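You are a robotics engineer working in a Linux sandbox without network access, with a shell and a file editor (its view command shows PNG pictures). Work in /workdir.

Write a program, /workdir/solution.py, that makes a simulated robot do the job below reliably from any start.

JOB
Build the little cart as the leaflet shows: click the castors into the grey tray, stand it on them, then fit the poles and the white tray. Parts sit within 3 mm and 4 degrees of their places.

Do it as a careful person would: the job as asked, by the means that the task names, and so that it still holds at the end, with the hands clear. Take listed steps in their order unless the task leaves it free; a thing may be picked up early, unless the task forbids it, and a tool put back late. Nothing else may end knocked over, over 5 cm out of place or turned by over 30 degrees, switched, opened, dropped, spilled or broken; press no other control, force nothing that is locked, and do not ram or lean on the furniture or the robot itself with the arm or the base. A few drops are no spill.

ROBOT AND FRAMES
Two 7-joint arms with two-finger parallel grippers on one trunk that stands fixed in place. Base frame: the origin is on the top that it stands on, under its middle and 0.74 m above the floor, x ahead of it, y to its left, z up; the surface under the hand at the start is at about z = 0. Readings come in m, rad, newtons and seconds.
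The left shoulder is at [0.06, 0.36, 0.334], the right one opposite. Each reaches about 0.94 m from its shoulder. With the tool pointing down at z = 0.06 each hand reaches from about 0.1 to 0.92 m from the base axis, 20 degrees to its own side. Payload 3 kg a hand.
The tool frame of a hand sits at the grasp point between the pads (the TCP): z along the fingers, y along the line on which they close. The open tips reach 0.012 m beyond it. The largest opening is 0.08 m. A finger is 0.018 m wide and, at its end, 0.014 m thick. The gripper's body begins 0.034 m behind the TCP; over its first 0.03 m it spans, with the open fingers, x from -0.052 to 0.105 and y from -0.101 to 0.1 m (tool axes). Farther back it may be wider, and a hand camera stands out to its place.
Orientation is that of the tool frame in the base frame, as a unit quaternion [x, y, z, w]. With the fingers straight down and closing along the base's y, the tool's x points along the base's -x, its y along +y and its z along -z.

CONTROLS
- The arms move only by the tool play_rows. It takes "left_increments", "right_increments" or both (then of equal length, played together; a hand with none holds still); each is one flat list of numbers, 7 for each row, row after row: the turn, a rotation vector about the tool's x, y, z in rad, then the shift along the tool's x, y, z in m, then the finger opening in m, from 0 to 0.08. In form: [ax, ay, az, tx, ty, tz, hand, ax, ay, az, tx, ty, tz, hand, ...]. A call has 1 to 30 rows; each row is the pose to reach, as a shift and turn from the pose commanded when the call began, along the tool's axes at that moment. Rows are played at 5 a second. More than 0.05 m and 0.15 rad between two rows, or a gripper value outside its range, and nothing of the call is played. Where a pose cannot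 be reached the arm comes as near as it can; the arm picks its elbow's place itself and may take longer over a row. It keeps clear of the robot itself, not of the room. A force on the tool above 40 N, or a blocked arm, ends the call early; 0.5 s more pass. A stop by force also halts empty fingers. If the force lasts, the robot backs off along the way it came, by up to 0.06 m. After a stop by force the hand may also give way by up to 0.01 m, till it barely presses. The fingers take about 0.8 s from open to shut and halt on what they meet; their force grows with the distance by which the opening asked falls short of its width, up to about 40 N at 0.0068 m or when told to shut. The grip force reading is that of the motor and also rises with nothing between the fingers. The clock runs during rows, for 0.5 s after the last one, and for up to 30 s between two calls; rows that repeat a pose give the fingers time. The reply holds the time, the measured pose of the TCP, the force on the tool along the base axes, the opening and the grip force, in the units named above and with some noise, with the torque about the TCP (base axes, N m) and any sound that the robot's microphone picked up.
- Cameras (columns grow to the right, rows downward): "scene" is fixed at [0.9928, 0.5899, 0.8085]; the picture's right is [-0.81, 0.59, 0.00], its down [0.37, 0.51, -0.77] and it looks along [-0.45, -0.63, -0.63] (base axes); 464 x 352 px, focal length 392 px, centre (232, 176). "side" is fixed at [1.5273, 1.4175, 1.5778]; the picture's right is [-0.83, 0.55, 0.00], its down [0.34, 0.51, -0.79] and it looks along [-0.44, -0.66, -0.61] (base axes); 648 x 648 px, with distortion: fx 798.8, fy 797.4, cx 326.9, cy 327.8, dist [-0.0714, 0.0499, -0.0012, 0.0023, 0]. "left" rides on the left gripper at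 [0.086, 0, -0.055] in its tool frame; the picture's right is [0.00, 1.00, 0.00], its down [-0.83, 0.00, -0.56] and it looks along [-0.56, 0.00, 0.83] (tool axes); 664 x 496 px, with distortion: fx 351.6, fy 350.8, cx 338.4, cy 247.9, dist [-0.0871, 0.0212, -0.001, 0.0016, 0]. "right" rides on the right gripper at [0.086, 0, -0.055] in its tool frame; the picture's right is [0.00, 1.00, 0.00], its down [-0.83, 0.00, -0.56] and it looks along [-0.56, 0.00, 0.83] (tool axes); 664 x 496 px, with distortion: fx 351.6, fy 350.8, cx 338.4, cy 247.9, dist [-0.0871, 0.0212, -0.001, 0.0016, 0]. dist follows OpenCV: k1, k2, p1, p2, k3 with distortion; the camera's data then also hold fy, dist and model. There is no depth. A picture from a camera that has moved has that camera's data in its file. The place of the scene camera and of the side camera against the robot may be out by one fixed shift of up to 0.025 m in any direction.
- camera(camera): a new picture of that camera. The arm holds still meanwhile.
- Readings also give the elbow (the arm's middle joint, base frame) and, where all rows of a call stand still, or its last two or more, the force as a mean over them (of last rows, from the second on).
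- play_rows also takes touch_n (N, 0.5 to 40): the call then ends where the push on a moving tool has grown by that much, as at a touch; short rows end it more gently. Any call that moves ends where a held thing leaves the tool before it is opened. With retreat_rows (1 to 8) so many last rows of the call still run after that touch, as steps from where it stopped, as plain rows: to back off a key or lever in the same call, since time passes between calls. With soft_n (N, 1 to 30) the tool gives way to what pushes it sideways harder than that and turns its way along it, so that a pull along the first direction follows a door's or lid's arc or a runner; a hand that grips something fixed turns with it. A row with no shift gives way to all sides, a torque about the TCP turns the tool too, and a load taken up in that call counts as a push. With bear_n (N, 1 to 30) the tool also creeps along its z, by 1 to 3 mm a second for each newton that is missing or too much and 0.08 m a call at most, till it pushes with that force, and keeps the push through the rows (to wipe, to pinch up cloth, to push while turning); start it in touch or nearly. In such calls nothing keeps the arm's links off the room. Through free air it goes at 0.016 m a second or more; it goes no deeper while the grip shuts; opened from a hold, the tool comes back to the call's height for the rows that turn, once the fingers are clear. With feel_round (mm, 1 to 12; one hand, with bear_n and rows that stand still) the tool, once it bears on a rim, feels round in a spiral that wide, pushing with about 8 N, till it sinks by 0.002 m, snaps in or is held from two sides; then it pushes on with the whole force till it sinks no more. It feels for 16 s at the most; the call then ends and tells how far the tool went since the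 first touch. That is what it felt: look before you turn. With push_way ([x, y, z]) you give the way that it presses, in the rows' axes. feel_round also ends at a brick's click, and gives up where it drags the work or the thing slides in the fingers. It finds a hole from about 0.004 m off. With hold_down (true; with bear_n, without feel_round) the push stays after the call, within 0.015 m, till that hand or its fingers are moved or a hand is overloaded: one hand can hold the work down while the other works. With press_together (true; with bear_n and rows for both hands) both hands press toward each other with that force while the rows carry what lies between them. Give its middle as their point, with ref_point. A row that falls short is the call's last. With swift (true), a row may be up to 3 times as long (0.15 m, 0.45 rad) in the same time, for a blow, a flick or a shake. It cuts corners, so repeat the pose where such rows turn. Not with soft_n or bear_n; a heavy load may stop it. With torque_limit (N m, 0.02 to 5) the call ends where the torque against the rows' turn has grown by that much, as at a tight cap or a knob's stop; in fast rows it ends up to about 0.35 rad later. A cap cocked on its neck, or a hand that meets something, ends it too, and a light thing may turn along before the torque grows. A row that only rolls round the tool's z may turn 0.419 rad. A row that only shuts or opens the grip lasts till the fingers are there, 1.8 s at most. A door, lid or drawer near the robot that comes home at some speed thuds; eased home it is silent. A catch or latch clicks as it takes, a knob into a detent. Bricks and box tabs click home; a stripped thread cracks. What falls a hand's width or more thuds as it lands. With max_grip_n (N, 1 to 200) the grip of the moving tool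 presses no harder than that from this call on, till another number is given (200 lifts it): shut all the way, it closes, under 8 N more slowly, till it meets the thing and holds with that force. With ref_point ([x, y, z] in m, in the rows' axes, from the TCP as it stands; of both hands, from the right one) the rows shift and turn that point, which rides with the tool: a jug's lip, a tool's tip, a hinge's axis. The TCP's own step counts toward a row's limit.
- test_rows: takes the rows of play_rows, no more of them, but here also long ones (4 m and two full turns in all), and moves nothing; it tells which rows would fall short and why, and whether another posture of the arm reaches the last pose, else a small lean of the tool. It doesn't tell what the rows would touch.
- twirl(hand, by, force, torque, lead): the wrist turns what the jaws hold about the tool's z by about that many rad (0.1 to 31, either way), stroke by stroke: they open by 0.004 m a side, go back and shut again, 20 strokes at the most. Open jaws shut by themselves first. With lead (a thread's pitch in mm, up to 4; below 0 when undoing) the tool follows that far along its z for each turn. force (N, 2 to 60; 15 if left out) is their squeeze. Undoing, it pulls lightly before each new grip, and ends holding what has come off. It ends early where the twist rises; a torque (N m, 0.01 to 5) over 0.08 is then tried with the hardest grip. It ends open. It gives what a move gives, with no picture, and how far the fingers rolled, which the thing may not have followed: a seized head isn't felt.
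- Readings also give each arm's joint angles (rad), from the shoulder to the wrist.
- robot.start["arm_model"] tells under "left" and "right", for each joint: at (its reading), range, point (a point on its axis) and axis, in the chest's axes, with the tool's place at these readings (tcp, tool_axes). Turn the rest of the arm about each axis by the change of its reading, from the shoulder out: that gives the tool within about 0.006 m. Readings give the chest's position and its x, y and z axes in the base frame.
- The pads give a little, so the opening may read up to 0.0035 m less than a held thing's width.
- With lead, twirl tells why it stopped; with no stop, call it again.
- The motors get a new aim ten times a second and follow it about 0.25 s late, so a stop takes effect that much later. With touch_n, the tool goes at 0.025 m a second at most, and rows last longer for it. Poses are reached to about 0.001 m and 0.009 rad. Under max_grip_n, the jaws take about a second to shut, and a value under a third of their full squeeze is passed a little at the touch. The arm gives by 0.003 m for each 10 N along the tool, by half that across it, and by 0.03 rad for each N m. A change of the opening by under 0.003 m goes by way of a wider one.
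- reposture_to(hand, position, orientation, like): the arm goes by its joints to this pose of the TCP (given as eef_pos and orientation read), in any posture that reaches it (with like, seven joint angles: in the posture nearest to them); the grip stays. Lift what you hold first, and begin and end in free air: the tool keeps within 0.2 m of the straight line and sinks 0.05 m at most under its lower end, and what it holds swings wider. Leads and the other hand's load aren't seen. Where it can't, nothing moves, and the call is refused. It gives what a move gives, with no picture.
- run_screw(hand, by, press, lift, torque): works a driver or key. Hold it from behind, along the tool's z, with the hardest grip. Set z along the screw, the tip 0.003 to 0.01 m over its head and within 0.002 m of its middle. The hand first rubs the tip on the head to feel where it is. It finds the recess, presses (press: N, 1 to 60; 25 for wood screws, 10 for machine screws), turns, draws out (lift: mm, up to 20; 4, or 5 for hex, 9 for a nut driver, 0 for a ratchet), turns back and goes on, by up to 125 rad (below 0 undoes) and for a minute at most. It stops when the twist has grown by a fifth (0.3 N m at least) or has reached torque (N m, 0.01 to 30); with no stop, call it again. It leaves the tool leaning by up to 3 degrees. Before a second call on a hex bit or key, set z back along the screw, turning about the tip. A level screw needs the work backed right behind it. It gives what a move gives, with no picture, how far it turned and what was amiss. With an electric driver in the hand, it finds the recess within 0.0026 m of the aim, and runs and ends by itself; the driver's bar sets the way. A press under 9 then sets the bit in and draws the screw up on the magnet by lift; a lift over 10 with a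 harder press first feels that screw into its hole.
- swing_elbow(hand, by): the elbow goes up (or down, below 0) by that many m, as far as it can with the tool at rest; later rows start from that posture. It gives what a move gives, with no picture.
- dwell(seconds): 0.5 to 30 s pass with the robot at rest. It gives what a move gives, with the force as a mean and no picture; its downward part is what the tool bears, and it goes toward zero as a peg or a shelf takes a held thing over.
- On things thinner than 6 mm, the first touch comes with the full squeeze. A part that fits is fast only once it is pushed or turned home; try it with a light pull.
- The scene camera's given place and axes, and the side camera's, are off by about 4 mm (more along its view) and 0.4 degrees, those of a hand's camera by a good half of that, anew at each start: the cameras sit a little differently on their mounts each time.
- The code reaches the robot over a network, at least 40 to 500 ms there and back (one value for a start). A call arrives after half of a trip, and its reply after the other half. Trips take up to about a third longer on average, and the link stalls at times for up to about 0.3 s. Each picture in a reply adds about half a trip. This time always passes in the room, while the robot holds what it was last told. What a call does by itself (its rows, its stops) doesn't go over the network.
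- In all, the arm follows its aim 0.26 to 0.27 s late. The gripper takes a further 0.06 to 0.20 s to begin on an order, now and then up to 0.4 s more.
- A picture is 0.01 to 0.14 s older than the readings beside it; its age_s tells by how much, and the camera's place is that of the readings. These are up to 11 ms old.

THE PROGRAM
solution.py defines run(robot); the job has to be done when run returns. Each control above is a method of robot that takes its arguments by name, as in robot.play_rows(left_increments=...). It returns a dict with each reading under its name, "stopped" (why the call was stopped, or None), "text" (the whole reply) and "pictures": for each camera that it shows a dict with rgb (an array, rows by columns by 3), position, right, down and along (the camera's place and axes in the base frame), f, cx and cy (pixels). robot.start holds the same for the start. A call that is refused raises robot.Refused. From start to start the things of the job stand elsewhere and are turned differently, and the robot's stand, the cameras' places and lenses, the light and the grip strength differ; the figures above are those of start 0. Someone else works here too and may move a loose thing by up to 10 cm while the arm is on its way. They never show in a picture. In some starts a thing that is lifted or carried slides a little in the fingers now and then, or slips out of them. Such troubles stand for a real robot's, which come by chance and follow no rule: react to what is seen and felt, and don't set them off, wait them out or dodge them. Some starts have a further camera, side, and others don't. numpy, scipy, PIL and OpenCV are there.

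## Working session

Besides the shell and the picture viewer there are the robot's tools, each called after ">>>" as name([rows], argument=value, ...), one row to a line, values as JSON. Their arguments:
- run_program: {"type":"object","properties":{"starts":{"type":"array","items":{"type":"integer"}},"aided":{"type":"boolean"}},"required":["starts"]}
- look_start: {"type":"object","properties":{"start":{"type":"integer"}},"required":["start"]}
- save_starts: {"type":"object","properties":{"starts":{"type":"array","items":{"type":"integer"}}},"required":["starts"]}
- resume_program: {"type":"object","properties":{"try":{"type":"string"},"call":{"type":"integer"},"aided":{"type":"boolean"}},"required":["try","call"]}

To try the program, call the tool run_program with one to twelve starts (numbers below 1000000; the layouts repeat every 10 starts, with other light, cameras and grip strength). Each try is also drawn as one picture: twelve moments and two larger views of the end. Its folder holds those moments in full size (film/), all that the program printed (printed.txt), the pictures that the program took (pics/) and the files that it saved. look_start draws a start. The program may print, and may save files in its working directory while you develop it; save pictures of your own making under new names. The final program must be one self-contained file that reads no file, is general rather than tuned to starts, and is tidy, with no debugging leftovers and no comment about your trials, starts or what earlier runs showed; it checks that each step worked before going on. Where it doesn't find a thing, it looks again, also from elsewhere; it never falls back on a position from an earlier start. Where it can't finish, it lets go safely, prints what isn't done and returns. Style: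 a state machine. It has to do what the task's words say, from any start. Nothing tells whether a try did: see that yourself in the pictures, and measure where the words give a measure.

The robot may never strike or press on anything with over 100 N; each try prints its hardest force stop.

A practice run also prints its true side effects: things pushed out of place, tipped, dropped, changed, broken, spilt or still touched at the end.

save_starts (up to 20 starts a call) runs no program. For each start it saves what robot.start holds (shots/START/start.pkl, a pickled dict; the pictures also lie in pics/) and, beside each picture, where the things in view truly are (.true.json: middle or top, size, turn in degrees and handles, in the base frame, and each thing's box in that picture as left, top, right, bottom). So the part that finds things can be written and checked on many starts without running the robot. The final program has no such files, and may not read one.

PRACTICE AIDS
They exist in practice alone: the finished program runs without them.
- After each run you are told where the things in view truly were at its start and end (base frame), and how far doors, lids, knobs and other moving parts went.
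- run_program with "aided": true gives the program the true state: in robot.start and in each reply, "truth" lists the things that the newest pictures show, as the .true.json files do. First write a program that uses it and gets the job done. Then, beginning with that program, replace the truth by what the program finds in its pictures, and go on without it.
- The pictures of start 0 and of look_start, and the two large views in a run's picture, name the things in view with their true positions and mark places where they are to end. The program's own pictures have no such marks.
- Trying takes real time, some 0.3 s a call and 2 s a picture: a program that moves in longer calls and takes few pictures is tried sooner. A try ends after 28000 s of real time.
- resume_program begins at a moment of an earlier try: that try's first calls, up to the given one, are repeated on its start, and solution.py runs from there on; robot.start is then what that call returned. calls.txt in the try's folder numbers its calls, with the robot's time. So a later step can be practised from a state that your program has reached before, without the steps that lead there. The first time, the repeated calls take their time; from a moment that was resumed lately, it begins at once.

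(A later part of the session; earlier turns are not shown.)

```bash
cd /workdir; cat src/e_arms.py
```

```text
# -------------------------------------------------------------------------------- arms

class Chain:
    """The joints of one arm, to foresee what it reaches and where its links will be."""

    # Balls that cover the right forearm: from the wrist's middle, along the forearm and along the wrist's axis.
    FOREARM = np.array([(-0.37, 0), (-0.31, 0), (-0.25, 0), (-0.19, 0.03), (-0.13, 0.06), (-0.065, 0.075),
                        (0, 0.08), (0, 0.035), (0, -0.005)])
    RADIUS = 0.065

    def __init__(self, model, chest, tool_pose):
        self.at = np.array(model["at"])
        self.low, self.high = np.array(model["range"]).T + [[0.06], [-0.06]]
        self.points = apply(chest, model["point"])
        self.axes = unit(np.array(model["axis"]) @ chest[:3, :3].T)
        self.tool = tool_pose
        self.mirror = np.sign(self.axes[4] @ (self.points[4] - self.points[3]))

    def forward(self, joints):
        frame, points, directions = np.eye(4), [], []
        for point, axis, change in zip(self.points, self.axes, joints - self.at):
            points.append(frame[:3, :3] @ point + frame[:3, 3])
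            directions.append(frame[:3, :3] @ axis)
            rotation = cv2.Rodrigues(axis * change)[0]
            frame = frame @ pose(point - rotation @ point, rotation)
        return frame @ self.tool, np.array(points), np.array(directions)

    def follow(self, poses, joints):
        """The joint angles at each pose of a path, or None if the arm falls short."""
        postures = []
        for target in poses:
            for _ in range(12):
                frame, points, directions = self.forward(joints)
                miss = np.r_[target[:3, 3] - frame[:3, 3], 0.3 * rotation_vector(target[:3, :3] @ frame[:3, :3].T)]
                if miss @ miss < 0.002 ** 2:
                    break
                freedom = np.clip(np.minimum(joints - self.low, self.high - joints) / 0.3, 0.15, 1)
                slopes = np.vstack([np.cross(directions, frame[:3, 3] - points).T, 0.3 * directions.T]) * freedom
                step = freedom * (slopes.T @ np.linalg.solve(slopes @ slopes.T + 2e-4 * np.eye(6), miss))
                joints = np.clip(joints + step / max(1.0, np.abs(step).max() / 0.3), self.low, self.high)
            else:
                return None
            postures.append(joints)
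        return postures

    def postures(self, target):
        """Fresh joint angles that reach a pose: with the elbow up, then ever farther to either side."""
        for swing in (0.0, 0.6, -0.6, 1.2, -1.2):
            joints = np.array([-0.6 * swing, 0.3, swing, 1.8, 0.0, 1.25, (self.low[6] + self.high[6]) / 2])
            frame, points, directions = self.forward(joints)
            aside = heading(target[:3, 3] - 0.2 * target[:3, 2] - points[0]) - heading(frame[:3, 3] - points[0])
            joints[0] += np.radians(aside) * np.sign(directions[0, 2])
            frame, _, directions = self.forward(joints)
            joints[6] += np.radians(wrapped(yaw_of(target) - yaw_of(frame))) * np.sign(directions[6, 2])
            joints = np.clip(joints, self.low, self.high)
            followed = self.follow(glide(self.forward(joints)[0], target, 0.1, 25), joints)
            if followed:
                yield followed[-1]

    def forearm(self, joints):
        _, points, directions = self.forward(joints)
        return points[4] + self.mirror * self.FOREARM @ directions[4:6]

    @staticmethod
    def at_ease(joints):
        """Whether the shoulder and the forearm are not twisted far."""
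        return bool((np.abs(joints[[0, 2, 4]]) < (1.6, 1.4, 2.0)).all())

    def links(self, joints):
        _, points, directions = self.forward(joints)
        spine = np.vstack([points[1:4], points[4] + self.mirror * self.FOREARM[[0, 2, 4, 6]] @ directions[4:6]]) / MM
        wrist = (points[4] + np.outer((-0.055, 0.13), self.mirror * directions[5])) / MM
        return [rod(a, b, self.RADIUS / MM) for a, b in (*zip(spine, spine[1:]), wrist)]


HAND_SKIN = skin_of(HAND_SOLIDS, 0.012)


def hand_points(opening, load=()):
    """Points on the hand, its fingers and its load, in the tool's frame."""
    return np.vstack([HAND_SKIN, skin_of(finger_solids(opening), 0.006)] + [solid.skin(0.014)[0] for solid in load])


def camera_pose(position, yaw, pitch):
    """The tool pose that puts the hand's camera at this position."""
    frame = tool(position, yaw, pitch)
    return shifted(frame, -frame[:3, :3] @ CAMERA_AT)


def postures_between(first, last, step):
    return list(np.linspace(first, last, int(np.abs(last - first).max() / step) + 2)[1:])


# A route is a path of the tool, then stops of pose and joint angles, and the joint angles at the end.
Route = namedtuple("Route", "path stops joints")


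class Router:
    """Finds ways among the solids for an arm and for some points that ride on its tool."""

    MARGIN = 0.022
    DESCENT_STEP = 0.011
    HIGHEST = 0.56

    def __init__(self, arm, points, solids):
        self.chain, self.points = arm.chain, points
        self.solids = solids + arm.other.solids + arm.other.placed(arm.other.load)

    def room(self, poses):
        return clearance(self.solids, np.array([apply(frame, self.points) for frame in poses]), 0.03)

    def forearm_clear(self, postures):
        places = np.array([self.chain.forearm(posture) for posture in postures])
        return clearance(self.solids, places, 0.1) > Chain.RADIUS + 0.01

    def follow(self, path, joints, watched=0):
        """The joint angles along a path, if the forearm is clear from the watched pose on; else None."""
        postures = self.chain.follow(path, joints)
        return postures if postures and self.forearm_clear(postures[watched:]) else None

    def clear(self, path, end):
        """Whether a path to or from a tight place comes no nearer to anything than that end of it must."""
        return self.room(path) > min(0.008, self.room([end])) - 0.002

    def uprights(self, start, target):
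        """For ever greater heights: the way up from the start and the way down to the target, while both are clear."""
        for height in np.arange(max(start[2, 3], target[2, 3]), self.HIGHEST, 0.02):
            lifted, above = (shifted(end, (height - end[2, 3]) * Z) for end in (start, target))
            rise, descent = glide(start, lifted, 0.02, 7), [above] + glide(above, target, self.DESCENT_STEP, 7)
            if self.room([lifted, above]) >= self.MARGIN:
                if not (self.clear(rise, start) and self.clear(descent, target)):
                    return
                yield rise, descent

    @staticmethod
    def crossings(start, end, extra_turn):
        """Level ways between two poses: straight, or round a corner with the turn before or after it."""
        yield glide(start, end, 0.03, 6, extra_turn)
        way = end[:3, 3] - start[:3, 3]
        for leg in (way * X, way * Y) if np.linalg.norm(way) > 0.08 else ():
            for corner, turns in ((shifted(start, leg), (0, extra_turn)), (shifted(end, leg - way), (extra_turn, 0))):
                yield glide(start, corner, 0.03, 6, turns[0]) + glide(corner, end, 0.03, 6, turns[1])

    def direct(self, start, joints, target, then):
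        """The lowest way up, across and down to the target, after which the further poses are reached."""
        spin = wrapped(yaw_of(target) - yaw_of(start))
        for extra_turn in (0.0, -360.0 * np.sign(spin)):
            if not self.follow(glide(start, target, 0.1, 30, extra_turn) + then, joints, -1 - len(then)):
                continue
            ways = ((rise, across + descent[1:]) for rise, descent in self.uprights(start, target)
                    for across in self.crossings(rise[-1], descent[0], extra_turn) if self.room(across) >= self.MARGIN)
            for rise, onward in itertools.islice(ways, 8):
                postures = self.follow(rise + onward + then, joints, len(rise))
                if postures:
                    return Route(rise + onward, [], postures[-1])
        return None

    def way_up(self, end, joints, height):
        """A clear path up to a height, if need be aside first, and the joint angles along it; or else no move."""
        for aside in [0 * X] + [turn(Z, yaw) @ X * far for far in (0.08, 0.16) for yaw in range(0, 360, 45)]:
            porch = shifted(end, aside)
            path = [end] + glide(end, porch, 0.02, 7) + glide(porch, shifted(porch, (height - end[2, 3]) * Z), 0.02, 7)
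            postures = self.room(path[-1:]) >= self.MARGIN and self.clear(path, end) and self.follow(path, joints, 2)
            if postures:
                return path, postures
        return [end], [joints]

    def by_the_joints(self, start, joints, target, then):
        """A way that goes up if it can, swings into a fresh posture, and comes down in it."""
        arrivals = list(filter(None, (self.follow([target] + then, posture) for posture in self.chain.postures(target))))
        for height in np.arange(max(start[2, 3], target[2, 3]), self.HIGHEST, 0.1) if arrivals else ():
            rise, (*_, first) = self.way_up(start, joints, height)
            for arrival in arrivals[:3]:
                ascent, postures = self.way_up(target, arrival[0], height)
                swing = postures_between(first, postures[-1], 0.06)
                if self.forearm_clear(swing) and self.room([self.chain.forward(q)[0] for q in swing]) >= self.MARGIN:
                    stops = [(self.chain.forward(q)[0], q) for q in postures_between(first, postures[-1], 0.8)[:-1]]
                    return Route(rise[1:], stops + list(zip(ascent, postures))[::2][::-1], arrival[-1])
        return None

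    def route(self, start, joints, target, then=(), least_room=0.001):
        """A direct way if it leaves the arm at ease, or else one by the joints; or None."""
        if self.room([target]) < least_room:
            return None
        direct = self.direct(start, joints, target, list(then))
        if direct and self.chain.at_ease(direct.joints):
            return direct
        return self.by_the_joints(start, joints, target, list(then)) or direct


class Rig:
    """The robot and its newest readings."""

    def __init__(self, robot):
        self.robot, self.reading = robot, robot.start
        self.left, self.right = Arm(self, "left"), Arm(self, "right")

    def call(self, control, **arguments):
        try:
            self.reading = getattr(self.robot, control)(**arguments)
        except self.robot.Refused as refusal:
            raise Trouble(f"{control} was refused: {refusal}") from refusal
        return self.reading


class Arm:
    """One arm with its gripper and its camera.  Its load is a list of solids in the tool's frame."""

    def __init__(self, rig, side):
        self.rig, self.side = rig, side
        self.sign = 1 if side == "left" else -1
        self.lens = Lens()
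        self.opening = 0.08
        self.bias = np.zeros(3)
        self.load = []
        self.heard_click = False
        self.aim = self.tool
        start = rig.robot.start
        chest = pose(start["chest position"], np.array(start["chest axes"]).T)
        self.chain = Chain(start["arm_model"][side], chest, self.tool)

    def read(self, name):
        return np.array(self.rig.reading[f"{self.side}_{name}"], float)

    @property
    def other(self):
        return self.rig.right if self is self.rig.left else self.rig.left

    @property
    def tool(self):
        return pose(self.read("eef_pos") + self.bias, Rotation.from_quat(self.read("orientation")).as_matrix())

    @property
    def width(self):
        return float(self.read("grip_width"))

    @property
    def joints(self):
        return self.read("joint angles")

    @property
    def solids(self):
        return self.placed(HAND_SOLIDS + finger_solids(self.width)) + self.chain.links(self.joints)

    def placed(self, solids):
        return [solid.moved(self.tool) for solid in solids]

    def look(self):
        """Take a picture.  The camera's place also tells the small bias of the tool's reading."""
        data = self.rig.robot.camera(camera=self.side)["pictures"][self.side]
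        change = np.array(data["position"]) - apply(self.tool, CAMERA_AT)
        self.bias, self.aim = self.bias + change, shifted(self.aim, change)
        return Picture(data, self.lens, self.tool, self.placed(finger_solids(self.width)) + self.other.solids,
                       self.placed(self.load) + self.other.placed(self.other.load))

    def play(self, poses, **options):
        """Go through the poses; returns why the arm stopped early, or None.

        Rows count from the commanded pose, which is not reported.  The aim keeps track of it
        and is drawn a little toward the measured pose after each call.
        """
        while poses:
            start, rows = self.aim, []
            for target in poses[:30]:
                change = inverse(start) @ target
                rows.append([*rotation_vector(change[:3, :3]), *change[:3, 3], self.opening])
                if np.linalg.norm(rows[-1][:3]) > 2.8:
                    break
            reply = self.rig.call("play_rows", **{f"{self.side}_increments": np.ravel(rows).tolist()}, **options)
            self.heard_click |= "snap" in reply["text"] or "click" in reply["text"]
            end, poses = poses[len(rows) - 1], poses[len(rows):]
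            miss = inverse(end) @ self.tool
            miss = np.r_[miss[:3, 3], rotation_vector(miss[:3, :3])]
            if "on the row's line" in (reply["stopped"] or "") and gap_between(start, end)[1] < 1:
                way = unit(end[:3, 3] - start[:3, 3])
                self.aim = shifted(end, way * (way @ (self.tool[:3, 3] - end[:3, 3])))
                return reply["stopped"]
            if reply["stopped"] or "bear_n" in options:
                self.aim = self.tool
                return reply["stopped"]
            if np.linalg.norm(miss[:3]) > 0.012 or np.linalg.norm(miss[3:]) > 0.06:
                self.swing_to(self.tool, self.joints)
                return "it fell short"
            self.aim = end @ twist(0.3 * miss)
        return None

    def run(self, poses, **options):
        stopped = self.play(poses, **options)
        if stopped:
            raise Trouble(f"the {self.side} arm stopped: {stopped}")

    def move(self, target, step=0.03, **options):
        self.run(glide(self.aim, target, step, 6), **options)

    def shift(self, way, step=0.03, **options):
        self.move(shifted(self.aim, way), step, **options)

    def feel(self, target, force, step=0.005):
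        """Move toward the target until something is touched; tells whether something was."""
        stopped = self.play(glide(self.aim, target, step, 2), touch_n=force)
        if stopped and "force" not in stopped:
            raise Trouble(f"the {self.side} arm stopped: {stopped}")
        return bool(stopped)

    def grip(self, opening, **options):
        self.opening = opening
        self.play([self.aim] * 3, **options)
        return self.width

    def try_travel(self, target, solids, then=(), least_room=0.001):
        """Go to the target if there is a clear way; tells whether there was."""
        route = Router(self, hand_points(max(self.opening, self.width), self.load), solids).route(
            self.aim, self.joints, target, then, least_room)
        if route is None:
            return False
        self.run(route.path)
        for frame, posture in route.stops:
            self.swing_to(frame, posture)
        return True

    def swing_to(self, frame, posture):
        reply = self.rig.call("reposture_to", hand=self.side, position=(frame[:3, 3] - self.bias).tolist(),
                              orientation=Rotation.from_matrix(frame[:3, :3]).as_quat().tolist(), like=posture.tolist())
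        self.aim = self.tool
        if reply["stopped"]:
            raise Trouble(f"the {self.side} arm stopped: {reply['stopped']}")

    def travel(self, target, solids, then=()):
        if not self.try_travel(target, solids, then):
            raise Trouble(f"the {self.side} arm has no clear way")
```

```bash
cd /workdir; cat src/f_scene.py src/g_planning.py
```

```text
# ------------------------------------------------------------------------------- scene

SURE = 0.5
HALF_TURN = pose(rotation=turn(Z, 180))
BELLY_UP = pose(rotation=turn(X, 180))
CART_HEIGHT = 0.089
TOP_ABOVE_CART = POLE_LENGTH - SOCKET_DEPTH - WHITE_SOCKET_DEPTH + WHITE_HEIGHT
TRAY_HALF = (0.140, 0.095)
TABLE = box((-1000, 2000), (-2000, 2000), (-1000, 0))
PEDESTALS = [rod((50, y, 0), (50, y, 200), 105) for y in (-360, 360)]
STRAY = Model([rod((0, 0, -21), (0, 0, 32), 36)], [ring((0, 0, 0), Z, 20)])
ANY_POLE = Model([rod((0, 0, -90), (0, 0, 90), 24)], [ring((0, 0, 0), Z, 8)])


class Thing:
    """A thing of the job.  It may ride on a carrier: another thing, or an arm."""

    def __init__(self, kind, model, frame=np.eye(4), carrier=None):
        self.kind, self.model = kind, model
        self.put(frame, carrier)

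    def put(self, frame, carrier):
        self.carrier = carrier
        self.local = inverse(self.base) @ frame

    @property
    def base(self):
        if self.carrier is None:
            return np.eye(4)
        return self.carrier.tool if isinstance(self.carrier, Arm) else self.carrier.frame

    @property
    def frame(self):
        return self.base @ self.local

    @property
    def centre(self):
        return self.frame[:3, 3]

    @property
    def solids(self):
        return self.model.at(self.frame)

    @property
    def holder(self):
        """The arm that bears it, or None."""
        return self.carrier.holder if isinstance(self.carrier, Thing) else self.carrier


def anything_below(height):
    return box((0, 800), (-800, 600), (-1000, height / MM))


def wall_at(y):
    return box((-1000, 2000), (-2000, y / MM - 5), (0, 2000))


def leaflet_wedge(foot, width):
    """The leaflet as a slab that leans back from the middle of its front edge."""
    return Solid(foot @ pose(rotation=turn(Y, -24)) @ pose([-0.1, 0, 0.15]), [0.1, width / 2 + 0.01, 0.15])


def leaflet_from(patch):
    """The leaflet's wedge from the longest straight stretch in the front of its patch."""
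    front = np.array([(patch[patch[:, 1] == y, 0].max(), y, 0) for y in np.unique(patch[:, 1])])
    stretches = [(yaw, local[np.abs(local[:, 0] - x) < 0.003]) for yaw in range(-30, 31)
                 for local in [front @ turn(Z, yaw)] for x in local[::3, 0]]
    yaw, edge = max(stretches, key=lambda stretch: len(stretch[1]))
    sideways = (patch @ turn(Z, yaw))[:, 1]
    middle = [edge[:, 0].mean() + 0.004, (sideways.min() + sideways.max()) / 2, 0]
    return leaflet_wedge(pose(rotation=turn(Z, yaw)) @ pose(middle), max(np.ptp(sideways), 0.42))


class Scene:
    """What is known of the table and of the things on it."""

    def __init__(self):
        self.grey = Thing("grey tray", GREY_BELLY_UP, pose(rotation=turn(Z, 90)) @ BELLY_UP)
        self.white = Thing("white tray", WHITE_UPRIGHT)
        self.board = Thing("board", BOARD)
        self.things, self.unknown = [], [anything_below(0.2)]
        self.table = np.zeros(CELLS.shape[:2], np.uint8)
        self.wall = wall_at(-0.68)
        self.leaflet = leaflet_wedge(pose([0.33, -0.03, 0]), 0.6)
        self.leaflet_seen = False

    def on(self, carrier, kind=None):
        return [thing for thing in self.things if thing.carrier is carrier and kind in (None, thing.kind)]

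    def count(self, kind):
        return sum(thing.kind == kind for thing in self.things)

    def whole(self, thing):
        """The solids of a thing and of all that rides on it."""
        return thing.solids + [solid for rider in self.on(thing) for solid in self.whole(rider)]

    def riding(self, thing):
        """The solids that are carried along with a thing in a hand."""
        return [solid for rider in self.on(thing) if rider.holder for solid in rider.solids]

    def screens(self, *left_out):
        return [solid for thing in self.things if not thing.holder and thing not in left_out for solid in thing.solids]

    def obstacles(self, *left_out):
        return [TABLE, self.wall, self.leaflet] + PEDESTALS + self.unknown + self.screens(*left_out)

    @property
    def upright(self):
        return self.grey.model is GREY_UPRIGHT

    def confirm(self, thing, pictures, sigmas=FLAT, spreads=(0.004, 0.012), pivot=None):
        """Fit a thing near its known pose and keep the result, if the pictures bear it out."""
        screens = self.screens(thing) + self.riding(thing)
        best, share = thing.frame, 0.0
        for spread in spreads:
            frame, share_now = fit(thing.model, thing.frame, pictures, sigmas, spread, screens, pivot)
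            if share_now > share:
                best, share = frame, share_now
            if share > 0.7:
                break
        if share > SURE:
            thing.put(best, thing.carrier)
        return share > SURE

    def confirm_standing(self, part, pictures):
        """The same for a part that stands in a hole, where it may lean.  One good picture will do."""
        foot = part.frame @ pose(-0.075 * (part.kind == "pole") * np.sign(part.frame[2, 2]) * Z)
        choices = [pictures] + [[picture] for picture in pictures] * (len(pictures) > 1)
        return any(self.confirm(part, chosen, IN_A_HOLE, (0.003, 0.008), foot) for chosen in choices)

    def in_view(self, thing, pictures):
        points = apply(thing.frame, thing.model.edges[:, :3])
        return np.mean(np.any([picture.shows(points) for picture in pictures], axis=0)) > 0.6

    def stays(self, thing, pictures):
        """Whether nothing speaks against a tray or the board being where it was."""
        return thing in self.things and bool(
            thing.holder or not self.in_view(thing, pictures) or self.confirm(thing, pictures))

    def update(self, pictures):
        """Take stock from pictures of the table.  What is in a hand, in the cart or out of view is kept."""
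        self.things = [thing for thing in self.things if thing in (self.board, self.grey, self.white)
                       or thing.holder or thing.carrier is self.grey or not self.in_view(thing, pictures)]
        self.table |= table_top(pictures)
        self.wall = wall_at(CELLS[self.table > 0][:, 1].min())
        self.find_board(pictures)
        self.find_trays(pictures)
        self.find_the_rest(pictures)
        self.unknown = []

    def enter(self, thing, frame, pictures):
        """Enter a tray or the board at this pose, if the pictures bear it out."""
        if thing is not self.board and frame[:3, 0] @ thing.frame[:3, 0] < 0:
            frame = frame @ HALF_TURN
        self.things = [other for other in self.things if other is not thing]
        thing.put(frame, None)
        if not self.confirm(thing, pictures):
            raise Trouble(f"the {thing.kind} is not found")
        self.things.append(thing)

    def find_board(self, pictures):
        """Find the board, and the parts that stand in its holes."""
        board = self.board
        if not self.stays(board, pictures):
            self.enter(board, search(BOARD, pictures, woodlike, 0.009, (0.155, 0.095), (pose(), HALF_TURN))[0], pictures)
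        parts = [Thing("pole", POLE, board.frame @ seat, board) for seat in self.free_seats(board, BOARD_POLE_SEATS)]
        parts += [Thing("castor", CASTOR, board.frame @ seat, board) for seat in self.free_seats(board, BOARD_CASTOR_SEATS)]
        parts = [part for part in parts if self.in_view(part, pictures)
                 and covered(pictures, np.array([[*part.centre[:2], z] for z in np.linspace(0.048, 0.064, 5)]))]
        self.things += parts
        for part in parts:
            if not self.confirm_standing(part, pictures):
                self.things.remove(part)
                if part.kind == "pole":
                    self.things.append(Thing("unknown", ANY_POLE, part.frame, board))

    def find_trays(self, pictures):
        def best(*choices):
            found = [(search(model, pictures, plasticlike, stance[2, 3] + rim, TRAY_HALF, [stance]), model)
                     for model, stance, rim in choices]
            (frame, _), model = max(found, key=lambda result: result[0][1])
            return frame, model

        grey, white = self.grey, self.white
        if not self.stays(white, pictures):
            heights = [WHITE_HEIGHT] + [CART_HEIGHT + TOP_ABOVE_CART] * (len(self.on(grey, "pole")) == 4)
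            self.enter(white, best(*[(WHITE_UPRIGHT, pose(height * Z), 0) for height in heights])[0], pictures)
            if white.centre[2] > CART_HEIGHT:
                grey.put(shifted(white.frame, -TOP_ABOVE_CART * Z), None)
                white.put(white.frame, grey)
        if white.carrier is not grey and not self.stays(grey, pictures):
            stances = [(GREY_BELLY_UP, BELLY_UP, -GREY_BELLY)]
            if len(self.on(grey, "castor")) == 4:
                stances.append((GREY_UPRIGHT, pose(CART_HEIGHT * Z), GREY_RIM))
            frame, grey.model = best(*stances)
            self.enter(grey, frame, pictures)

    def find_the_rest(self, pictures):
        """Enter the leaflet, and whatever lies loose on the table, the board or a tray."""
        def loose(*more_screens):
            return unexplained(pictures, self.table, heights(self.board.solids),
                               self.screens(self.board) + holes + PEDESTALS + list(more_screens))

        def is_leaflet(patch):
            return len(patch) * CELL ** 2 > 0.006 and patch[:, 0].mean() < 0.4

        holes = [solid.moved(self.board.frame) for solid in BOARD_HOLE_MOUTHS]
        if not self.leaflet_seen or any(map(is_leaflet, loose(self.leaflet))):
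            for patch in filter(is_leaflet, loose()):
                self.leaflet, self.leaflet_seen = leaflet_from(patch), True
        found = loose(self.leaflet)
        for tray in (self.grey, self.white):
            if not tray.holder and self.count("castor") < 4:
                found += dark_patches(pictures, tray.solids[0], self.screens(self.grey, self.white, self.board))
        for patch in sorted(found, key=len, reverse=True):
            if all(np.linalg.norm(patch.mean(0) - other.centre) > 0.04 for other in self.on(None, "stray")):
                self.things.append(Thing("stray", STRAY, pose(patch.mean(0))))

    def free_seats(self, carrier, frames):
        taken = [thing.local[:3, 3] for thing in self.on(carrier)]
        return [frame for frame in frames if all(np.linalg.norm(frame[:3, 3] - other) > 0.03 for other in taken)]

    def clear_spots(self, radius, near, left_out, step):
        """Places on the table with this much room round them, the nearest to a point first."""
        inland = cv2.distanceTransform(np.pad(self.table, 1), cv2.DIST_L2, 3)[1:-1, 1:-1] * CELL
        spots = CELLS[::step, ::step][inland[::step, ::step] > max(radius, 0.06)]
        points = np.column_stack([spots, np.full(len(spots), 0.005)])
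        room = np.min([solid.distance(points) for solid in self.obstacles(*left_out) if solid is not TABLE], axis=0)
        return sorted(spots[room > radius], key=lambda spot: np.linalg.norm(spot - near[:2]))


# ---------------------------------------------------------------------------- planning

# A grasp is the tool's pose in the frame of a part.  A seat is a pose of the part on a
# carrier (None for the table or the air), how deep it goes in, and the force that tells it is home.
Grasp = namedtuple("Grasp", "frame opening width cost")
Seat = namedtuple("Seat", "carrier local depth force cost", defaults=(0.0, 3.0, 0.0))
Plan = namedtuple("Plan", "grasp seat")

HOVER = 0.025
LIFT = 0.045


def seat_frame(seat):
    return seat.local if seat.carrier is None else seat.carrier.frame @ seat.local


def spun(frame, step):
    """The pose turned about the vertical through its origin, all the way round."""
    return [pose(frame[:3, 3], turn(Z, yaw) @ frame[:3, :3]) for yaw in range(0, 360, step)]


def castor_grasps():
    """By the faces of the wheel from all round; where room is short, askew or by the tread."""
    grasps = []
    for angle, side in itertools.product(range(-170, 181, 10), (0, 180)):
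        by_faces = pose(rotation=turn(Y, angle) @ turn(Z, side))
        grasps += [Grasp(by_faces @ pose(0.005 * Z), 0.056, WHEEL_WIDTH, 0.0),
                   Grasp(by_faces @ pose(-0.002 * Z), 0.056, WHEEL_WIDTH, 0.3),
                   Grasp(by_faces @ pose(-0.006 * Z), 0.044, WHEEL_WIDTH, 1.0)]
        if 60 <= angle <= 120:
            grasps += [Grasp(by_faces @ pose(-0.003 * Z, turn(Z, skew)), 0.064, 0.045, 3.0) for skew in (-20, 20)]
        if abs(angle) <= 90:
            by_tread = pose(rotation=turn(X, angle) @ turn(Z, side + 90)) @ pose(-0.005 * Z)
            grasps.append(Grasp(by_tread, 0.068, 0.0445, 2.0))
    return grasps


def pole_grasps():
    """Near one end: from beyond the end, or aslant as for a pole that lies."""
    grasps = []
    for end, spin in itertools.product((0, 180), range(0, 360, 30)):
        near_end = pose(rotation=turn(Y, end) @ turn(Z, spin)) @ pose((POLE_LENGTH / 2 - 0.021) * Z)
        grasps.append(Grasp(near_end @ pose(rotation=DOWN), 0.036, 2 * POLE_RADIUS, 0.0))
        for angle, side in itertools.product((60, 75, 90), (0, 180)):
            aslant = near_end @ pose(rotation=turn(Y, angle) @ DOWN @ turn(Z, side)) @ pose(-0.0075 * Z)
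            grasps.append(Grasp(aslant, 0.03, 2 * POLE_RADIUS, 1.0))
    return grasps


def rib_grasps():
    """A tray that lies belly up, by one of its ribs."""
    return [Grasp(pose([along, side * RIB_Y, -GREY_HEIGHT - 0.0015], turn(Z, yaw)), 0.03, 0.004, 30 * abs(along))
            for along, side, yaw in itertools.product((0, -0.008, 0.008), (-1, 1), (0, 180))]


def wall_grasps(rim):
    """A tray by the middle of a long wall, from its open side."""
    return [Grasp(pose([0, side * WALL_Y, rim - 0.005], turn(Z, yaw) @ DOWN), 0.036, 0.0035, 0.0)
            for side, yaw in itertools.product((-1, 1), (0, 180))]


class Planner:
    """Chooses a grasp and a seat for a part so that the hand has room at both and gets there.

    The seats come in tiers.  The first holds those where the part is to end; from a seat of a
    later tier it has to be taken anew, for a seat of an earlier one.
    """

    MOST_ROUTES = 40

    def __init__(self, scene, arm, part, grasps, tiers, most_tilt):
        self.arm, self.tiers, self.most_tilt = arm, tiers, most_tilt
        self.own = [solid.moved(inverse(part.frame)) for solid in scene.whole(part)]
        self.around = scene.obstacles(part, *scene.on(part))
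        self.hands = {}
        self.grasps = [g for g in grasps if clearance(self.own, apply(g.frame, self.hand(g)), 0.01) > 0.0005]
        self.tables = []

    def hand(self, grasp):
        if grasp.opening not in self.hands:
            self.hands[grasp.opening] = hand_points(grasp.opening)
        return self.hands[grasp.opening]

    def strain(self, grasp, frame):
        """A cost that grows as the open hand leans or gets less room, with the part at this pose."""
        frame = frame @ grasp.frame
        if -frame[2, 2] < np.cos(np.radians(self.most_tilt)):
            return np.inf
        room = clearance(self.around, apply(frame, self.hand(grasp)), 0.014)
        return np.inf if room < 0.0015 else ((0.014 - room) / 0.009) ** 2 + (tilt(frame) / 45) ** 2

    def table(self, tier):
        """For the seats of a tier: the strains by seat and grasp, and the cost of going on from each seat."""
        while len(self.tables) <= tier:
            seats = self.tiers[len(self.tables)]
            strains = np.array([[self.strain(grasp, frame) for grasp in self.grasps] for frame in map(seat_frame, seats)])
            strains = strains.reshape(len(seats), len(self.grasps))
            onward = np.array([seat.cost for seat in seats], float)
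            if self.tables:
                ends = np.vstack([earlier + cost[:, None] for earlier, cost in self.tables]).min(0, initial=np.inf)
                onward += 2 + (strains + ends + [grasp.cost for grasp in self.grasps]).min(1, initial=np.inf)
            self.tables.append((strains, onward))
        return self.tables[tier]

    def approach(self, start, grasp):
        """The tool's pose and the joint angles once the part is lifted, or None if the arm does not get to it."""
        arm = self.arm
        if start is None:
            return arm.aim, arm.joints
        above = shifted(start @ grasp.frame, LIFT * Z)
        route = Router(arm, self.hand(grasp), self.around).route(arm.aim, arm.joints, above, [start @ grasp.frame, above])
        return route and (above, route.joints)

    def carries(self, lifted, joints, grasp, seat):
        there = seat_frame(seat) @ grasp.frame
        load = hand_points(grasp.width, [solid.moved(inverse(grasp.frame)) for solid in self.own])
        return Router(self.arm, load, self.around).route(lifted, joints, shifted(there, (seat.depth + HOVER) * Z), [there])

    def options(self, tier, start, held):
        """The pairs of grasp and seat in a tier that leave the hand room, the cheapest first."""
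        seats = self.tiers[tier]
        first = [0.0] if held else [grasp.cost + self.strain(grasp, start) for grasp in self.grasps]
        if not seats or np.isinf(first).all():
            return []
        if held:
            grasps, picks = [held], self.arm.aim[None]
            onward = self.table(tier)[1] if tier else np.array([seat.cost for seat in seats])
            costs = np.array([[self.strain(held, seat_frame(seat))] for seat in seats])
        else:
            grasps, picks = self.grasps, start @ np.array([grasp.frame for grasp in self.grasps])
            strains, onward = self.table(tier)
            costs = strains + first
        puts = np.array([seat_frame(seat) for seat in seats])[:, None] @ np.array([grasp.frame for grasp in grasps])
        turns = np.abs(wrapped(yaw_of(picks) - yaw_of(self.arm.aim))) + np.abs(wrapped(yaw_of(puts) - yaw_of(picks)))
        costs = costs + onward[:, None] + turns / 900
        order = np.argsort(costs, axis=None)[:np.isfinite(costs).sum()]
        return [Plan(grasps[g], seats[s]) for s, g in zip(*np.unravel_index(order, costs.shape))]

    def choose(self, start=None, held=None, tiers=None):
        """The best plan for the part, which lies at a start pose or is held by a grasp; or None."""
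        approaches = {}
        for tier in range(len(self.tiers) if tiers is None else tiers):
            refused, dead_ends = set(), set()
            for grasp, seat in self.options(tier, start, held):
                way = grasp.frame[:3, :3].round(2).tobytes()
                if way not in approaches:
                    approaches[way] = self.approach(start, grasp)
                if not approaches[way] or (way, id(seat)) in refused or id(seat) in dead_ends:
                    continue
                if not self.carries(*approaches[way], grasp, seat):
                    refused.add((way, id(seat)))
                elif tier and not self.choose(seat_frame(seat), tiers=tier):
                    dead_ends.add(id(seat))
                else:
                    return Plan(grasp, seat)
                if len(refused) + 4 * len(dead_ends) > self.MOST_ROUTES:
                    break
        return None
```

```bash
cd /workdir; cat src/h_job.py
```

```text
# --------------------------------------------------------------------------------- job

TAB_UP = turn(Y, 86)
CART_PLACE = np.array([0.49, -0.07])
HANDOVER_PLACES = [(0.48, 0.04, 0.27), (0.48, 0.04, 0.31), (0.52, 0.0, 0.31), (0.45, 0.08, 0.33)]
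SURVEY_PLACES = [(0.52, 0.0, 0), (0.44, 0.08, 0), (0.60, -0.05, 0), (0.50, 0.05, 30)]
ON_END = turn(X, -90) @ turn(Z, 90)


class Job:
    """The state machine.  Each state does one step and returns the next state."""

    MOST_STEPS = 400
    MOST_SETBACKS = 8

    def __init__(self, robot):
        self.rig, self.scene = Rig(robot), Scene()
        self.left, self.right = self.rig.left, self.rig.right
        self.calibrated = self.built = False
        self.overview = []
        self.part = self.grasp = self.seat = None
        self.last_part = None
        self.misses = self.snags = self.setbacks = 0

    def run(self, state=None):
        state = state or self.survey
        for _ in range(self.MOST_STEPS):
            try:
                state = state()
            except Trouble as trouble:
                self.setbacks += 1
                print(f"{state.__name__}: {trouble}")
                state = self.recover if self.setbacks <= self.MOST_SETBACKS else None
            if state is None:
                break
        self.finish()

    # ---- moving and looking

    def rest(self, arm):
        """Take an arm to its own side of the table; tells whether there was a way."""
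        target = tool([0.45, 0.47 * arm.sign - 0.04, 0.38], -45 * arm.sign)
        return gap_between(arm.aim, target)[0] < 0.02 or arm.try_travel(target, self.scene.obstacles())

    def use(self, arm):
        """Get the other arm out of the way of this one."""
        if not (self.rest(arm.other) or self.rest(arm) and self.rest(arm.other)):
            raise Trouble(f"the {arm.other.side} arm has no clear way to its side")
        return arm

    def arms_for(self, point):
        """Both arms, the handier one first."""
        return (self.left, self.right) if point[1] > 0.1 else (self.right, self.left)

    def look_from(self, arm, position, yaw, pitch):
        """A picture from this place of the camera, in a list that is empty if there is no way there."""
        there = arm.try_travel(camera_pose(position, yaw, pitch), self.scene.obstacles(), least_room=0.02)
        return [arm.look()] if there else []

    def look_toward(self, arm, point, screens, choices, earlier=()):
        """The same for the first choice of distance, yaw and pitch that gives a new and open view of a point."""
        probes = point + 0.02 * np.array([Z, Z + X, Z - X, Z + Y, Z - Y])
        for distance, yaw, pitch in choices:
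            looks = tool((0, 0, 0), yaw, pitch)[:3, :3] @ turn(Y, 8) @ CAMERA_LOOKS
            eye = point - distance * looks
            if hidden(screens, eye, probes).any() or any(angle_between(looks, point - p.eye) < 20 for p in earlier):
                continue
            for picture in self.look_from(arm, eye, yaw, pitch):
                return [picture]
        return []

    def look_at(self, arm, thing, distance, count=1):
        """Pictures of a thing from above, from different directions; fewer if there are no more open views."""
        screens, pictures = self.scene.screens(thing, *self.scene.on(thing)), []
        for _ in range(count):
            choices = itertools.product(distance + np.array([0, 0.06, 0.13, 0.2]),
                                        yaw_of(arm.aim) + np.array([0, 60, -60, 120, -120, 180]), (22, 0, 45))
            pictures += self.look_toward(arm, thing.centre, screens, choices, pictures)
        return pictures

    def side_views(self, arm, point):
        """Pictures of a point from the arm's own side of the table, from low down and from higher up."""
        yaws = -arm.sign * np.array([90, 65, 115, 40])
        return [picture for pitch in (-35, -10)
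                for picture in self.look_toward(arm, point, [], itertools.product((0.38, 0.31, 0.46), yaws, [pitch]))]

    # ---- taking stock

    def survey(self):
        """Look at the whole table; after each further setback from other places.  A hand with a part keeps still."""
        x, aside, yaw = SURVEY_PLACES[max(self.setbacks - 1, 0) % len(SURVEY_PLACES)]
        busy = self.part.holder if self.part else None
        pictures = []
        for arm, places in ((self.left, (0.05, 0.32)), (self.right, (-0.53, -0.25))):
            if arm is busy:
                continue
            if not busy and (arm is self.right or self.scene.things):
                self.use(arm)
            own = [picture for y in places for picture in self.look_from(arm, (x, y + aside, 0.48), yaw, 32)]
            if arm.lens.table is None and own:
                arm.lens.learn_colours(own)
            pictures += own
        if busy:
            pictures += self.side_views(busy.other, self.scene.grey.centre * (1, 1, 0))
        if not pictures:
            raise Trouble("neither camera gets over the table")
        self.overview = pictures
        self.scene.update(pictures)
        return self.decide if self.calibrated else self.calibrate_cameras

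    def calibrate_cameras(self):
        grey = self.scene.grey
        for arm in (self.right, self.left):
            self.use(arm)
            pictures = []
            for offset, yaw, pitch in (((0, 0, 0.34), 0, 25), ((-0.11, 0, 0.28), 0, 0), ((0, 0.07, 0.35), 90, 15),
                                       ((0.1, 0, 0.28), 160, 0), ((0, 0, 0.34), 160, 25)):
                position = grey.centre + np.array(offset) * (1, arm.sign, 1)
                pictures += self.look_from(arm, position, -arm.sign * yaw, pitch)
            if len(pictures) < 3:
                raise Trouble(f"the {arm.side} camera gets too few views of the grey tray")
            before = arm.lens.correction
            frame, share = calibrate(arm.lens, pictures, grey.model, grey.frame)
            print("calibrated", share)
            if share < 0.75:
                arm.lens.correction = before
                raise Trouble("the views of the grey tray disagree")
            grey.put(frame, None)
        self.calibrated = True
        self.scene.update(self.overview)
        return self.decide

    def decide(self):
        """Go on with the part in hand, or with the first step of the leaflet that is not done."""
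        scene, grey = self.scene, self.scene.grey
        if self.part is grey and not scene.upright:
            return self.hand_over
        if self.part:
            return self.place
        if len(scene.on(grey, "castor")) < 4:
            return self.fetch_castor
        if not scene.upright:
            return self.fetch_grey_tray
        if len(scene.on(grey, "pole")) < 4:
            return self.fetch_pole
        return self.inspect if scene.white.carrier is grey else self.fetch_white_tray

    # ---- where a part may go

    def seats_for(self, part):
        """The seats of a part in the cart, and then those from which it can be taken anew."""
        scene, grey, board = self.scene, self.scene.grey, self.scene.board
        if part.kind == "castor":
            return [[Seat(grey, frame, 0.012, 10.0, 2 * (grey.frame @ frame)[0, 3])
                     for frame in scene.free_seats(grey, CART_CASTOR_SEATS)],
                    [Seat(board, frame @ pose(SHOULDER, turn(Z, yaw)) @ pose(-SHOULDER), 0.011, 5.0)
                     for frame in scene.free_seats(board, BOARD_CASTOR_SEATS) for yaw in range(0, 360, 30)],
                    self.table_seats(part, 0.05, spun(pose(0.0225 * Z, TAB_UP), 45))]
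        if part.kind == "pole":
            return [self.pole_seats(grey, CART_POLE_SEATS, SOCKET_DEPTH), self.pole_seats(board, BOARD_POLE_SEATS, 0.03)]
        if part is scene.white:
            return [[Seat(grey, frame, WHITE_SOCKET_DEPTH, 5.0) for frame in spun(pose(TOP_ABOVE_CART * Z), 180)]]
        if scene.upright:
            return [self.table_seats(part, 0.11, spun(pose(CART_HEIGHT * Z, turn(Z, 90)), 180), CART_PLACE)]
        return [[Seat(None, pose(place, ON_END) @ twin, cost=rank)
                 for rank, place in enumerate(HANDOVER_PLACES) for twin in (pose(), HALF_TURN)]]

    def pole_seats(self, carrier, frames, depth):
        return [Seat(carrier, turned @ pose(rotation=turn(X, end)), depth, 6.0, 2 * (carrier.frame @ frame)[0, 3])
                for frame in self.scene.free_seats(carrier, frames) for turned in spun(frame, 30) for end in (0, 180)]

    def table_seats(self, part, radius, stances, near=None):
        """Seats on the table where the part has room all round."""
        left_out = [part] + self.scene.on(part)
        near = part.centre if near is None else near
        skin = apply(inverse(part.frame), skin_of(self.scene.whole(part), 0.014))
        around = [solid for solid in self.scene.obstacles(*left_out) if solid is not TABLE]
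        seats = []
        for spot, stance in itertools.product(self.scene.clear_spots(radius, near, left_out, 15 if part.kind == 'castor' else 5)[:14], stances):
            frame = shifted(stance, [*spot, 0])
            room = clearance(around, apply(frame, skin), 0.04)
            if room > 0.012:
                seats.append(Seat(None, frame, cost=5 * np.linalg.norm(spot - near[:2]) + 30 * (0.04 - room)))
        return seats

    def planner(self, arm, part):
        most_tilt = 56 if part.kind == "castor" else 95
        return Planner(self.scene, arm, part, self.grasps_for(part), self.seats_for(part), most_tilt)

    def grasps_for(self, part):
        if part is self.scene.grey:
            return rib_grasps()
        return {"castor": castor_grasps, "pole": pole_grasps, "white tray": lambda: wall_grasps(0.0)}[part.kind]()

    # ---- fetching

    def fetch_castor(self):
        """Those on the board go first, which makes room for the loose ones."""
        scene = self.scene
        for stray in sorted(scene.on(None, "stray"), key=lambda thing: -thing.centre[0]):
            if scene.count("castor") < 4 and not scene.on(scene.board, "castor"):
                self.identify(stray)
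        return self.fetch(scene.on(scene.board, "castor") + scene.on(None, "castor"), "castor")

    def identify(self, stray):
        arm = self.use(self.arms_for(stray.centre)[0])
        pictures = self.look_at(arm, stray, 0.22, 2)
        frame, share = locate_castor(stray.centre, pictures, self.scene.screens(stray)) if pictures else (stray.frame, 0)
        print("stray", stray.centre, frame[:3, 3], frame[:3, 2], share)
        if share > SURE:
            stray.kind, stray.model = "castor", CASTOR
            stray.put(frame, None)
        else:
            stray.kind = "unknown"

    def fetch_grey_tray(self):
        grey = self.scene.grey
        arm = self.use(self.right)
        if not self.scene.stays(grey, self.look_at(arm, grey, 0.33)):
            raise Trouble("the grey tray is not where it was")
        return self.fetch([grey], grey.kind, [self.right])

    def fetch_pole(self):
        return self.fetch(self.scene.on(None, "pole") + self.scene.on(self.scene.board, "pole"), "pole")

    def fetch_white_tray(self):
        return self.fetch([self.scene.white], "white tray")

    def fetch(self, parts, name, arms=None):
        if not parts:
            raise Trouble(f"no further {name} is found")
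        for rank, part in itertools.product(range(len(arms or "lr")), parts):
            arm = self.use((arms or self.arms_for(part.centre))[rank])
            plan = self.planner(arm, part).choose(part.frame)
            if plan:
                print("plan", arm.side, part.kind, part.centre, "tilts", tilt(part.frame @ plan.grasp.frame), tilt(seat_frame(plan.seat) @ plan.grasp.frame), seat_frame(plan.seat)[:3, 3])
                self.seat, self.misses, self.snags = plan.seat, 0, 0
                self.take(arm, part, plan.grasp)
                return self.decide
        raise Trouble(f"there is no way to take a {name}")

    def take(self, arm, part, grasp):
        """Come down on a part, making sure on the way that it is still there, and lift it."""
        scene = self.scene
        arm.opening = grasp.opening
        sigmas = FLAT if part in (scene.grey, scene.white) else NEAR
        for height in (0.14, LIFT):
            target = part.frame @ grasp.frame
            if arm.try_travel(shifted(target, height * Z), scene.obstacles(), [target] * (height == LIFT), 0.1 * height):
                picture = arm.look()
                if picture.inside(picture.project(part.centre), 30) and not scene.confirm(part, [picture], sigmas):
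                    raise Trouble(f"the {part.kind} is not where it was")
        target = part.frame @ grasp.frame
        arm.travel(shifted(target, LIFT * Z), scene.obstacles(), [target])
        if arm.feel(target, 4) and gap_between(arm.tool, target)[0] > 0.004:
            arm.shift(LIFT * Z, 0.01)
            raise Trouble(f"the fingers met something above the {part.kind}")
        self.close_on(arm, part, grasp)
        arm.shift(LIFT * Z, 0.008)
        self.check_grip()

    def close_on(self, arm, part, grasp):
        frame, width = part.frame, arm.grip(0.0)
        if not max(0.7 * grasp.width - 0.002, 0.001) < width < grasp.width + 0.005:
            arm.grip(grasp.opening)
            raise Trouble(f"the fingers did not close on the {part.kind}")
        part.put(frame, arm)
        part.local[1, 3] = inverse(grasp.frame)[1, 3]
        self.part, self.grasp = part, grasp._replace(width=width)
        self.note_hold()

    def note_hold(self):
        arm = self.part.holder
        arm.load = [solid.moved(inverse(arm.tool)) for solid in self.scene.whole(self.part)]
        self.grasp = self.grasp._replace(frame=inverse(self.part.local))

    def holds(self):
        return self.part.holder.width > max(0.6 * self.grasp.width, 0.001)

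    def check_grip(self):
        if not self.holds():
            raise Trouble(f"the {self.part.kind} has slipped out of the fingers")

    def check_hold(self, pictures):
        """See how the part lies in the fingers now: it may have slid out a little, or else sideways, or turned."""
        self.check_grip()
        part, hand = self.part, self.part.holder.tool
        pictures, screens = [picture.of_the_load() for picture in pictures], self.scene.screens() + self.scene.riding(part)
        outward = [pose(z * Z) for z in (0, 0.007, 0.014, 0.021)]
        otherwise = [slide @ change for slide in outward for change in
                     [pose(x * X) for x in (-0.016, -0.008, 0.008, 0.016)]
                     + [pose(rotation=turn(axis, angle)) for axis in (Y, Z) for angle in (-18, 18)]]
        fits = []
        for changes, enough in ((outward[:1], 0.8), (outward[1:], 0.74), (otherwise, 0.58)):
            fits += [fit(part.model, hand @ change @ part.local, pictures, IN_HAND, 0.004, screens, hand) for change in changes]
            best = max(fits, key=lambda found: found[1] - gap_between(found[0], part.frame)[1] / 300)[0]
            frame, share = fit(part.model, best, pictures, IN_HAND, 0.002, screens, hand)
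            print("    hold", len(fits), round(share, 2), np.round((inverse(hand) @ frame - part.local)[:3, 3] * 1000, 1), round(gap_between(frame, part.frame)[1], 1))
            if share > enough:
                part.put(frame, part.holder)
                self.note_hold()
                return
        raise Trouble(f"it does not show how the {part.kind} lies in the fingers")

    # ---- placing

    def choose_seat(self):
        """The seat that was planned for the part in hand, or another if that one no longer does."""
        arm, planner = self.part.holder, self.planner(self.part.holder, self.part)
        if not (self.seat and np.isfinite(planner.strain(self.grasp, seat_frame(self.seat)))
                and planner.carries(arm.aim, arm.joints, self.grasp, self.seat)):
            plan = planner.choose(held=self.grasp)
            if plan is None:
                raise Trouble(f"there is no way to put the {self.part.kind} anywhere")
            self.seat = plan.seat
            print("new seat", seat_frame(self.seat)[:3, 3])
        return self.seat

    def hand_over(self):
        """Hold the grey tray on end, and take it from its open side with the left hand."""
        scene, grey, giver, taker = self.scene, self.scene.grey, self.right, self.left
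        self.use(giver).travel(shifted(seat_frame(self.choose_seat()) @ self.grasp.frame, HOVER * Z), scene.obstacles())
        self.check_grip()
        grasp = max(wall_grasps(GREY_RIM), key=lambda g: (grey.frame @ g.frame)[0, 3] - 0.01 * (grey.frame @ g.frame)[2, 0])
        taker.opening = grasp.opening
        facing = grey.frame @ grasp.frame @ pose(inverse(grasp.frame)[:3, 3] * Y - 0.2 * Z)
        taker.travel(facing, scene.obstacles())
        grey.model = GREY_UPRIGHT
        try:
            self.check_hold([taker.look()])
            taker.move(grey.frame @ grasp.frame @ pose(-0.05 * Z), 0.02)
            self.check_hold([taker.look()])
            target = grey.frame @ grasp.frame
            if taker.feel(target, 4) and gap_between(taker.tool, target)[0] > 0.004:
                raise Trouble("the left fingers met something before the wall of the grey tray")
            self.close_on(taker, grey, grasp)
        except Trouble:
            grey.model = GREY_BELLY_UP
            taker.move(taker.aim @ pose(-0.06 * Z), 0.02)
            raise
        giver.load, self.seat = [], None
        giver.grip(0.04)
        giver.move(giver.aim @ pose(-0.1 * Z), 0.02)
        return self.decide

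    def place(self):
        """Bring the part in hand over its seat, look, and lower it until it is home.

        The other hand's camera is called in for a tray, and for a part that has missed its seat.
        """
        scene, part, arm = self.scene, self.part, self.use(self.part.holder)
        self.check_grip()
        seat = self.choose_seat()
        goal = seat_frame(seat) @ self.grasp.frame
        arm.travel(shifted(goal, (seat.depth + HOVER) * Z), scene.obstacles(), [goal])
        self.check_grip()
        is_tray = part in (scene.grey, scene.white)
        pictures = [] if is_tray else [arm.look()]
        if is_tray or self.misses:
            pictures += self.side_views(arm.other, seat_frame(seat)[:3, 3] - 0.04 * Z)
        self.misses += 1
        self.check_hold(pictures)
        if seat.carrier and not scene.confirm(seat.carrier, pictures):
            raise Trouble(f"the {seat.carrier.kind} is not where it was")
        if part is scene.white:
            for pole in scene.on(scene.grey, "pole"):
                before = pole.frame
                print("  pole", scene.confirm_standing(pole, pictures), apply(pole.frame, 0.09 * Z * np.sign(pole.frame[2, 2])) - apply(before, 0.09 * Z * np.sign(before[2, 2])), pole.local[:3, 3])
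        distance, angle = gap_between(goal, seat_frame(seat) @ self.grasp.frame)
        if distance < 0.012 and angle < 8 and self.lower(seat):
            self.let_go(seat)
            return self.decide
        if self.misses % 4 == 0:
            raise Trouble(f"the {part.kind} does not go home")
        return self.place

    def lower(self, seat):
        """Lower the part into its seat; tells whether it is home."""
        arm = self.part.holder
        goal = seat_frame(seat) @ self.grasp.frame
        arm.move(shifted(goal, (seat.depth + HOVER) * Z), 0.01)
        arm.feel(shifted(goal, (seat.depth + 0.005) * Z), 3)
        print("  miss", np.round((arm.tool - goal)[:3, 3] * 1000, 1))
        arm.heard_click = False
        arm.feel(shifted(goal, -(0.003 if seat.depth else 0.015) * Z), seat.force, 0.002)
        high = arm.tool[2, 3] - goal[2, 3]
        print("  high", round(high * 1000, 1), arm.heard_click, arm.read("wrist_force"))
        self.check_grip()
        must_click = self.part.kind == "castor" and seat.carrier is self.scene.grey
        if arm.heard_click if must_click else high < (0.004 if seat.depth else 0.012):
            return True
        arm.move(shifted(goal, (seat.depth + HOVER) * Z), 0.008)
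        return False

    def release(self, frame, carrier):
        """Open the hand that has the part, which is then at this pose."""
        arm = self.part.holder
        self.part.put(frame, carrier)
        self.last_part, self.part, self.seat, arm.load = self.part, None, None, []
        arm.grip(self.grasp.opening)
        return arm

    def let_go(self, seat):
        if self.scene.grey in (self.part, seat.carrier):
            self.setbacks = 0
        self.release(seat_frame(seat), seat.carrier).shift(LIFT * Z, 0.02)

    # ---- ending

    def inspect(self):
        """See that the white tray is down on all four poles."""
        scene, white = self.scene, self.scene.white
        pictures = self.side_views(self.use(self.arms_for(white.centre)[0]), white.centre - 0.04 * Z)
        if not (scene.confirm(scene.grey, pictures) and scene.confirm(white, pictures, TILTED)):
            raise Trouble("the cart is not where it was")
        print("  gaps", self.gaps() * 1000, white.local[:3, 3])
        self.built = self.gaps().max() < 0.0025
        return None if self.built else self.press_white_tray

    def gaps(self):
        """How far the white tray stands above its place at each corner."""
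        return apply(self.scene.white.local, POSTS)[:, 2] - TOP_ABOVE_CART

    def press_white_tray(self):
        """Press on the corner that stands highest.  If that has not helped, the tray is fitted anew."""
        scene, white = self.scene, self.scene.white
        self.misses += 1
        if self.misses % 4 == 0:
            white.put(white.frame, None)
            return self.decide
        corner = apply(white.frame, POSTS)[self.gaps().argmax()]
        arm = self.use(self.arms_for(corner)[0])
        arm.grip(0.0)
        arm.travel(tool(corner + 0.03 * Z, yaw_of(arm.aim)), scene.obstacles())
        arm.feel(shifted(arm.aim, -0.045 * Z), 15)
        arm.shift(0.04 * Z)
        return self.inspect

    def recover(self):
        """Give up a part that is no longer in the fingers, put down one that keeps giving trouble, and take stock anew."""
        if self.part and not self.holds():
            self.release(self.part.frame, None)
            self.scene.things.remove(self.last_part)
        self.scene.unknown = [] if self.part else [anything_below(0.09)]
        self.snags += 1
        return self.set_down if self.part and self.snags > 1 else self.survey

    def set_down(self):
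        """Put the part in hand back in a hole of the board if it is a pole, or else on the table just as it hangs."""
        scene, part, arm = self.scene, self.part, self.use(self.part.holder)
        lowest = skin_of(scene.whole(part), 0.01)[:, 2].min()
        seats = self.table_seats(part, 0.05, [pose((part.centre[2] - lowest) * Z, part.frame[:3, :3])])
        if part.kind == "pole":
            seats = self.pole_seats(scene.board, BOARD_POLE_SEATS, 0.03) + seats
        planner = self.planner(arm, part)
        for seat in sorted(seats, key=lambda seat: seat.cost + 9 * (seat.carrier is None)):
            goal = seat_frame(seat) @ self.grasp.frame
            if (np.isfinite(planner.strain(self.grasp, seat_frame(seat)))
                    and arm.try_travel(shifted(goal, (seat.depth + HOVER) * Z), scene.obstacles(), [goal]) and self.lower(seat)):
                self.let_go(seat)
                return self.survey
        raise Trouble(f"there is no place to put the {part.kind} down")

    def finish(self):
        """Leave the hands empty and clear of the work, and tell how far the job has got."""
        self.scene.unknown = []
        steps = [self.set_down] * bool(self.part and self.holds())
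        for step in steps + [lambda: self.rest(self.use(self.right))]:
            try:
                step()
            except Trouble as trouble:
                print(f"finish: {trouble}")
        scene = self.scene
        undone = [(len(scene.on(scene.grey, "castor")) < 4, "clicking in the castors"),
                  (not scene.upright, "standing the grey tray on its castors"),
                  (len(scene.on(scene.grey, "pole")) < 4, "fitting the poles"),
                  (True, "fitting the white tray")]
        print("The cart is built." if self.built else "Not done: " + ", ".join(step for open_, step in undone if open_) + ".")


def run(robot):
    Job(robot).run()
```

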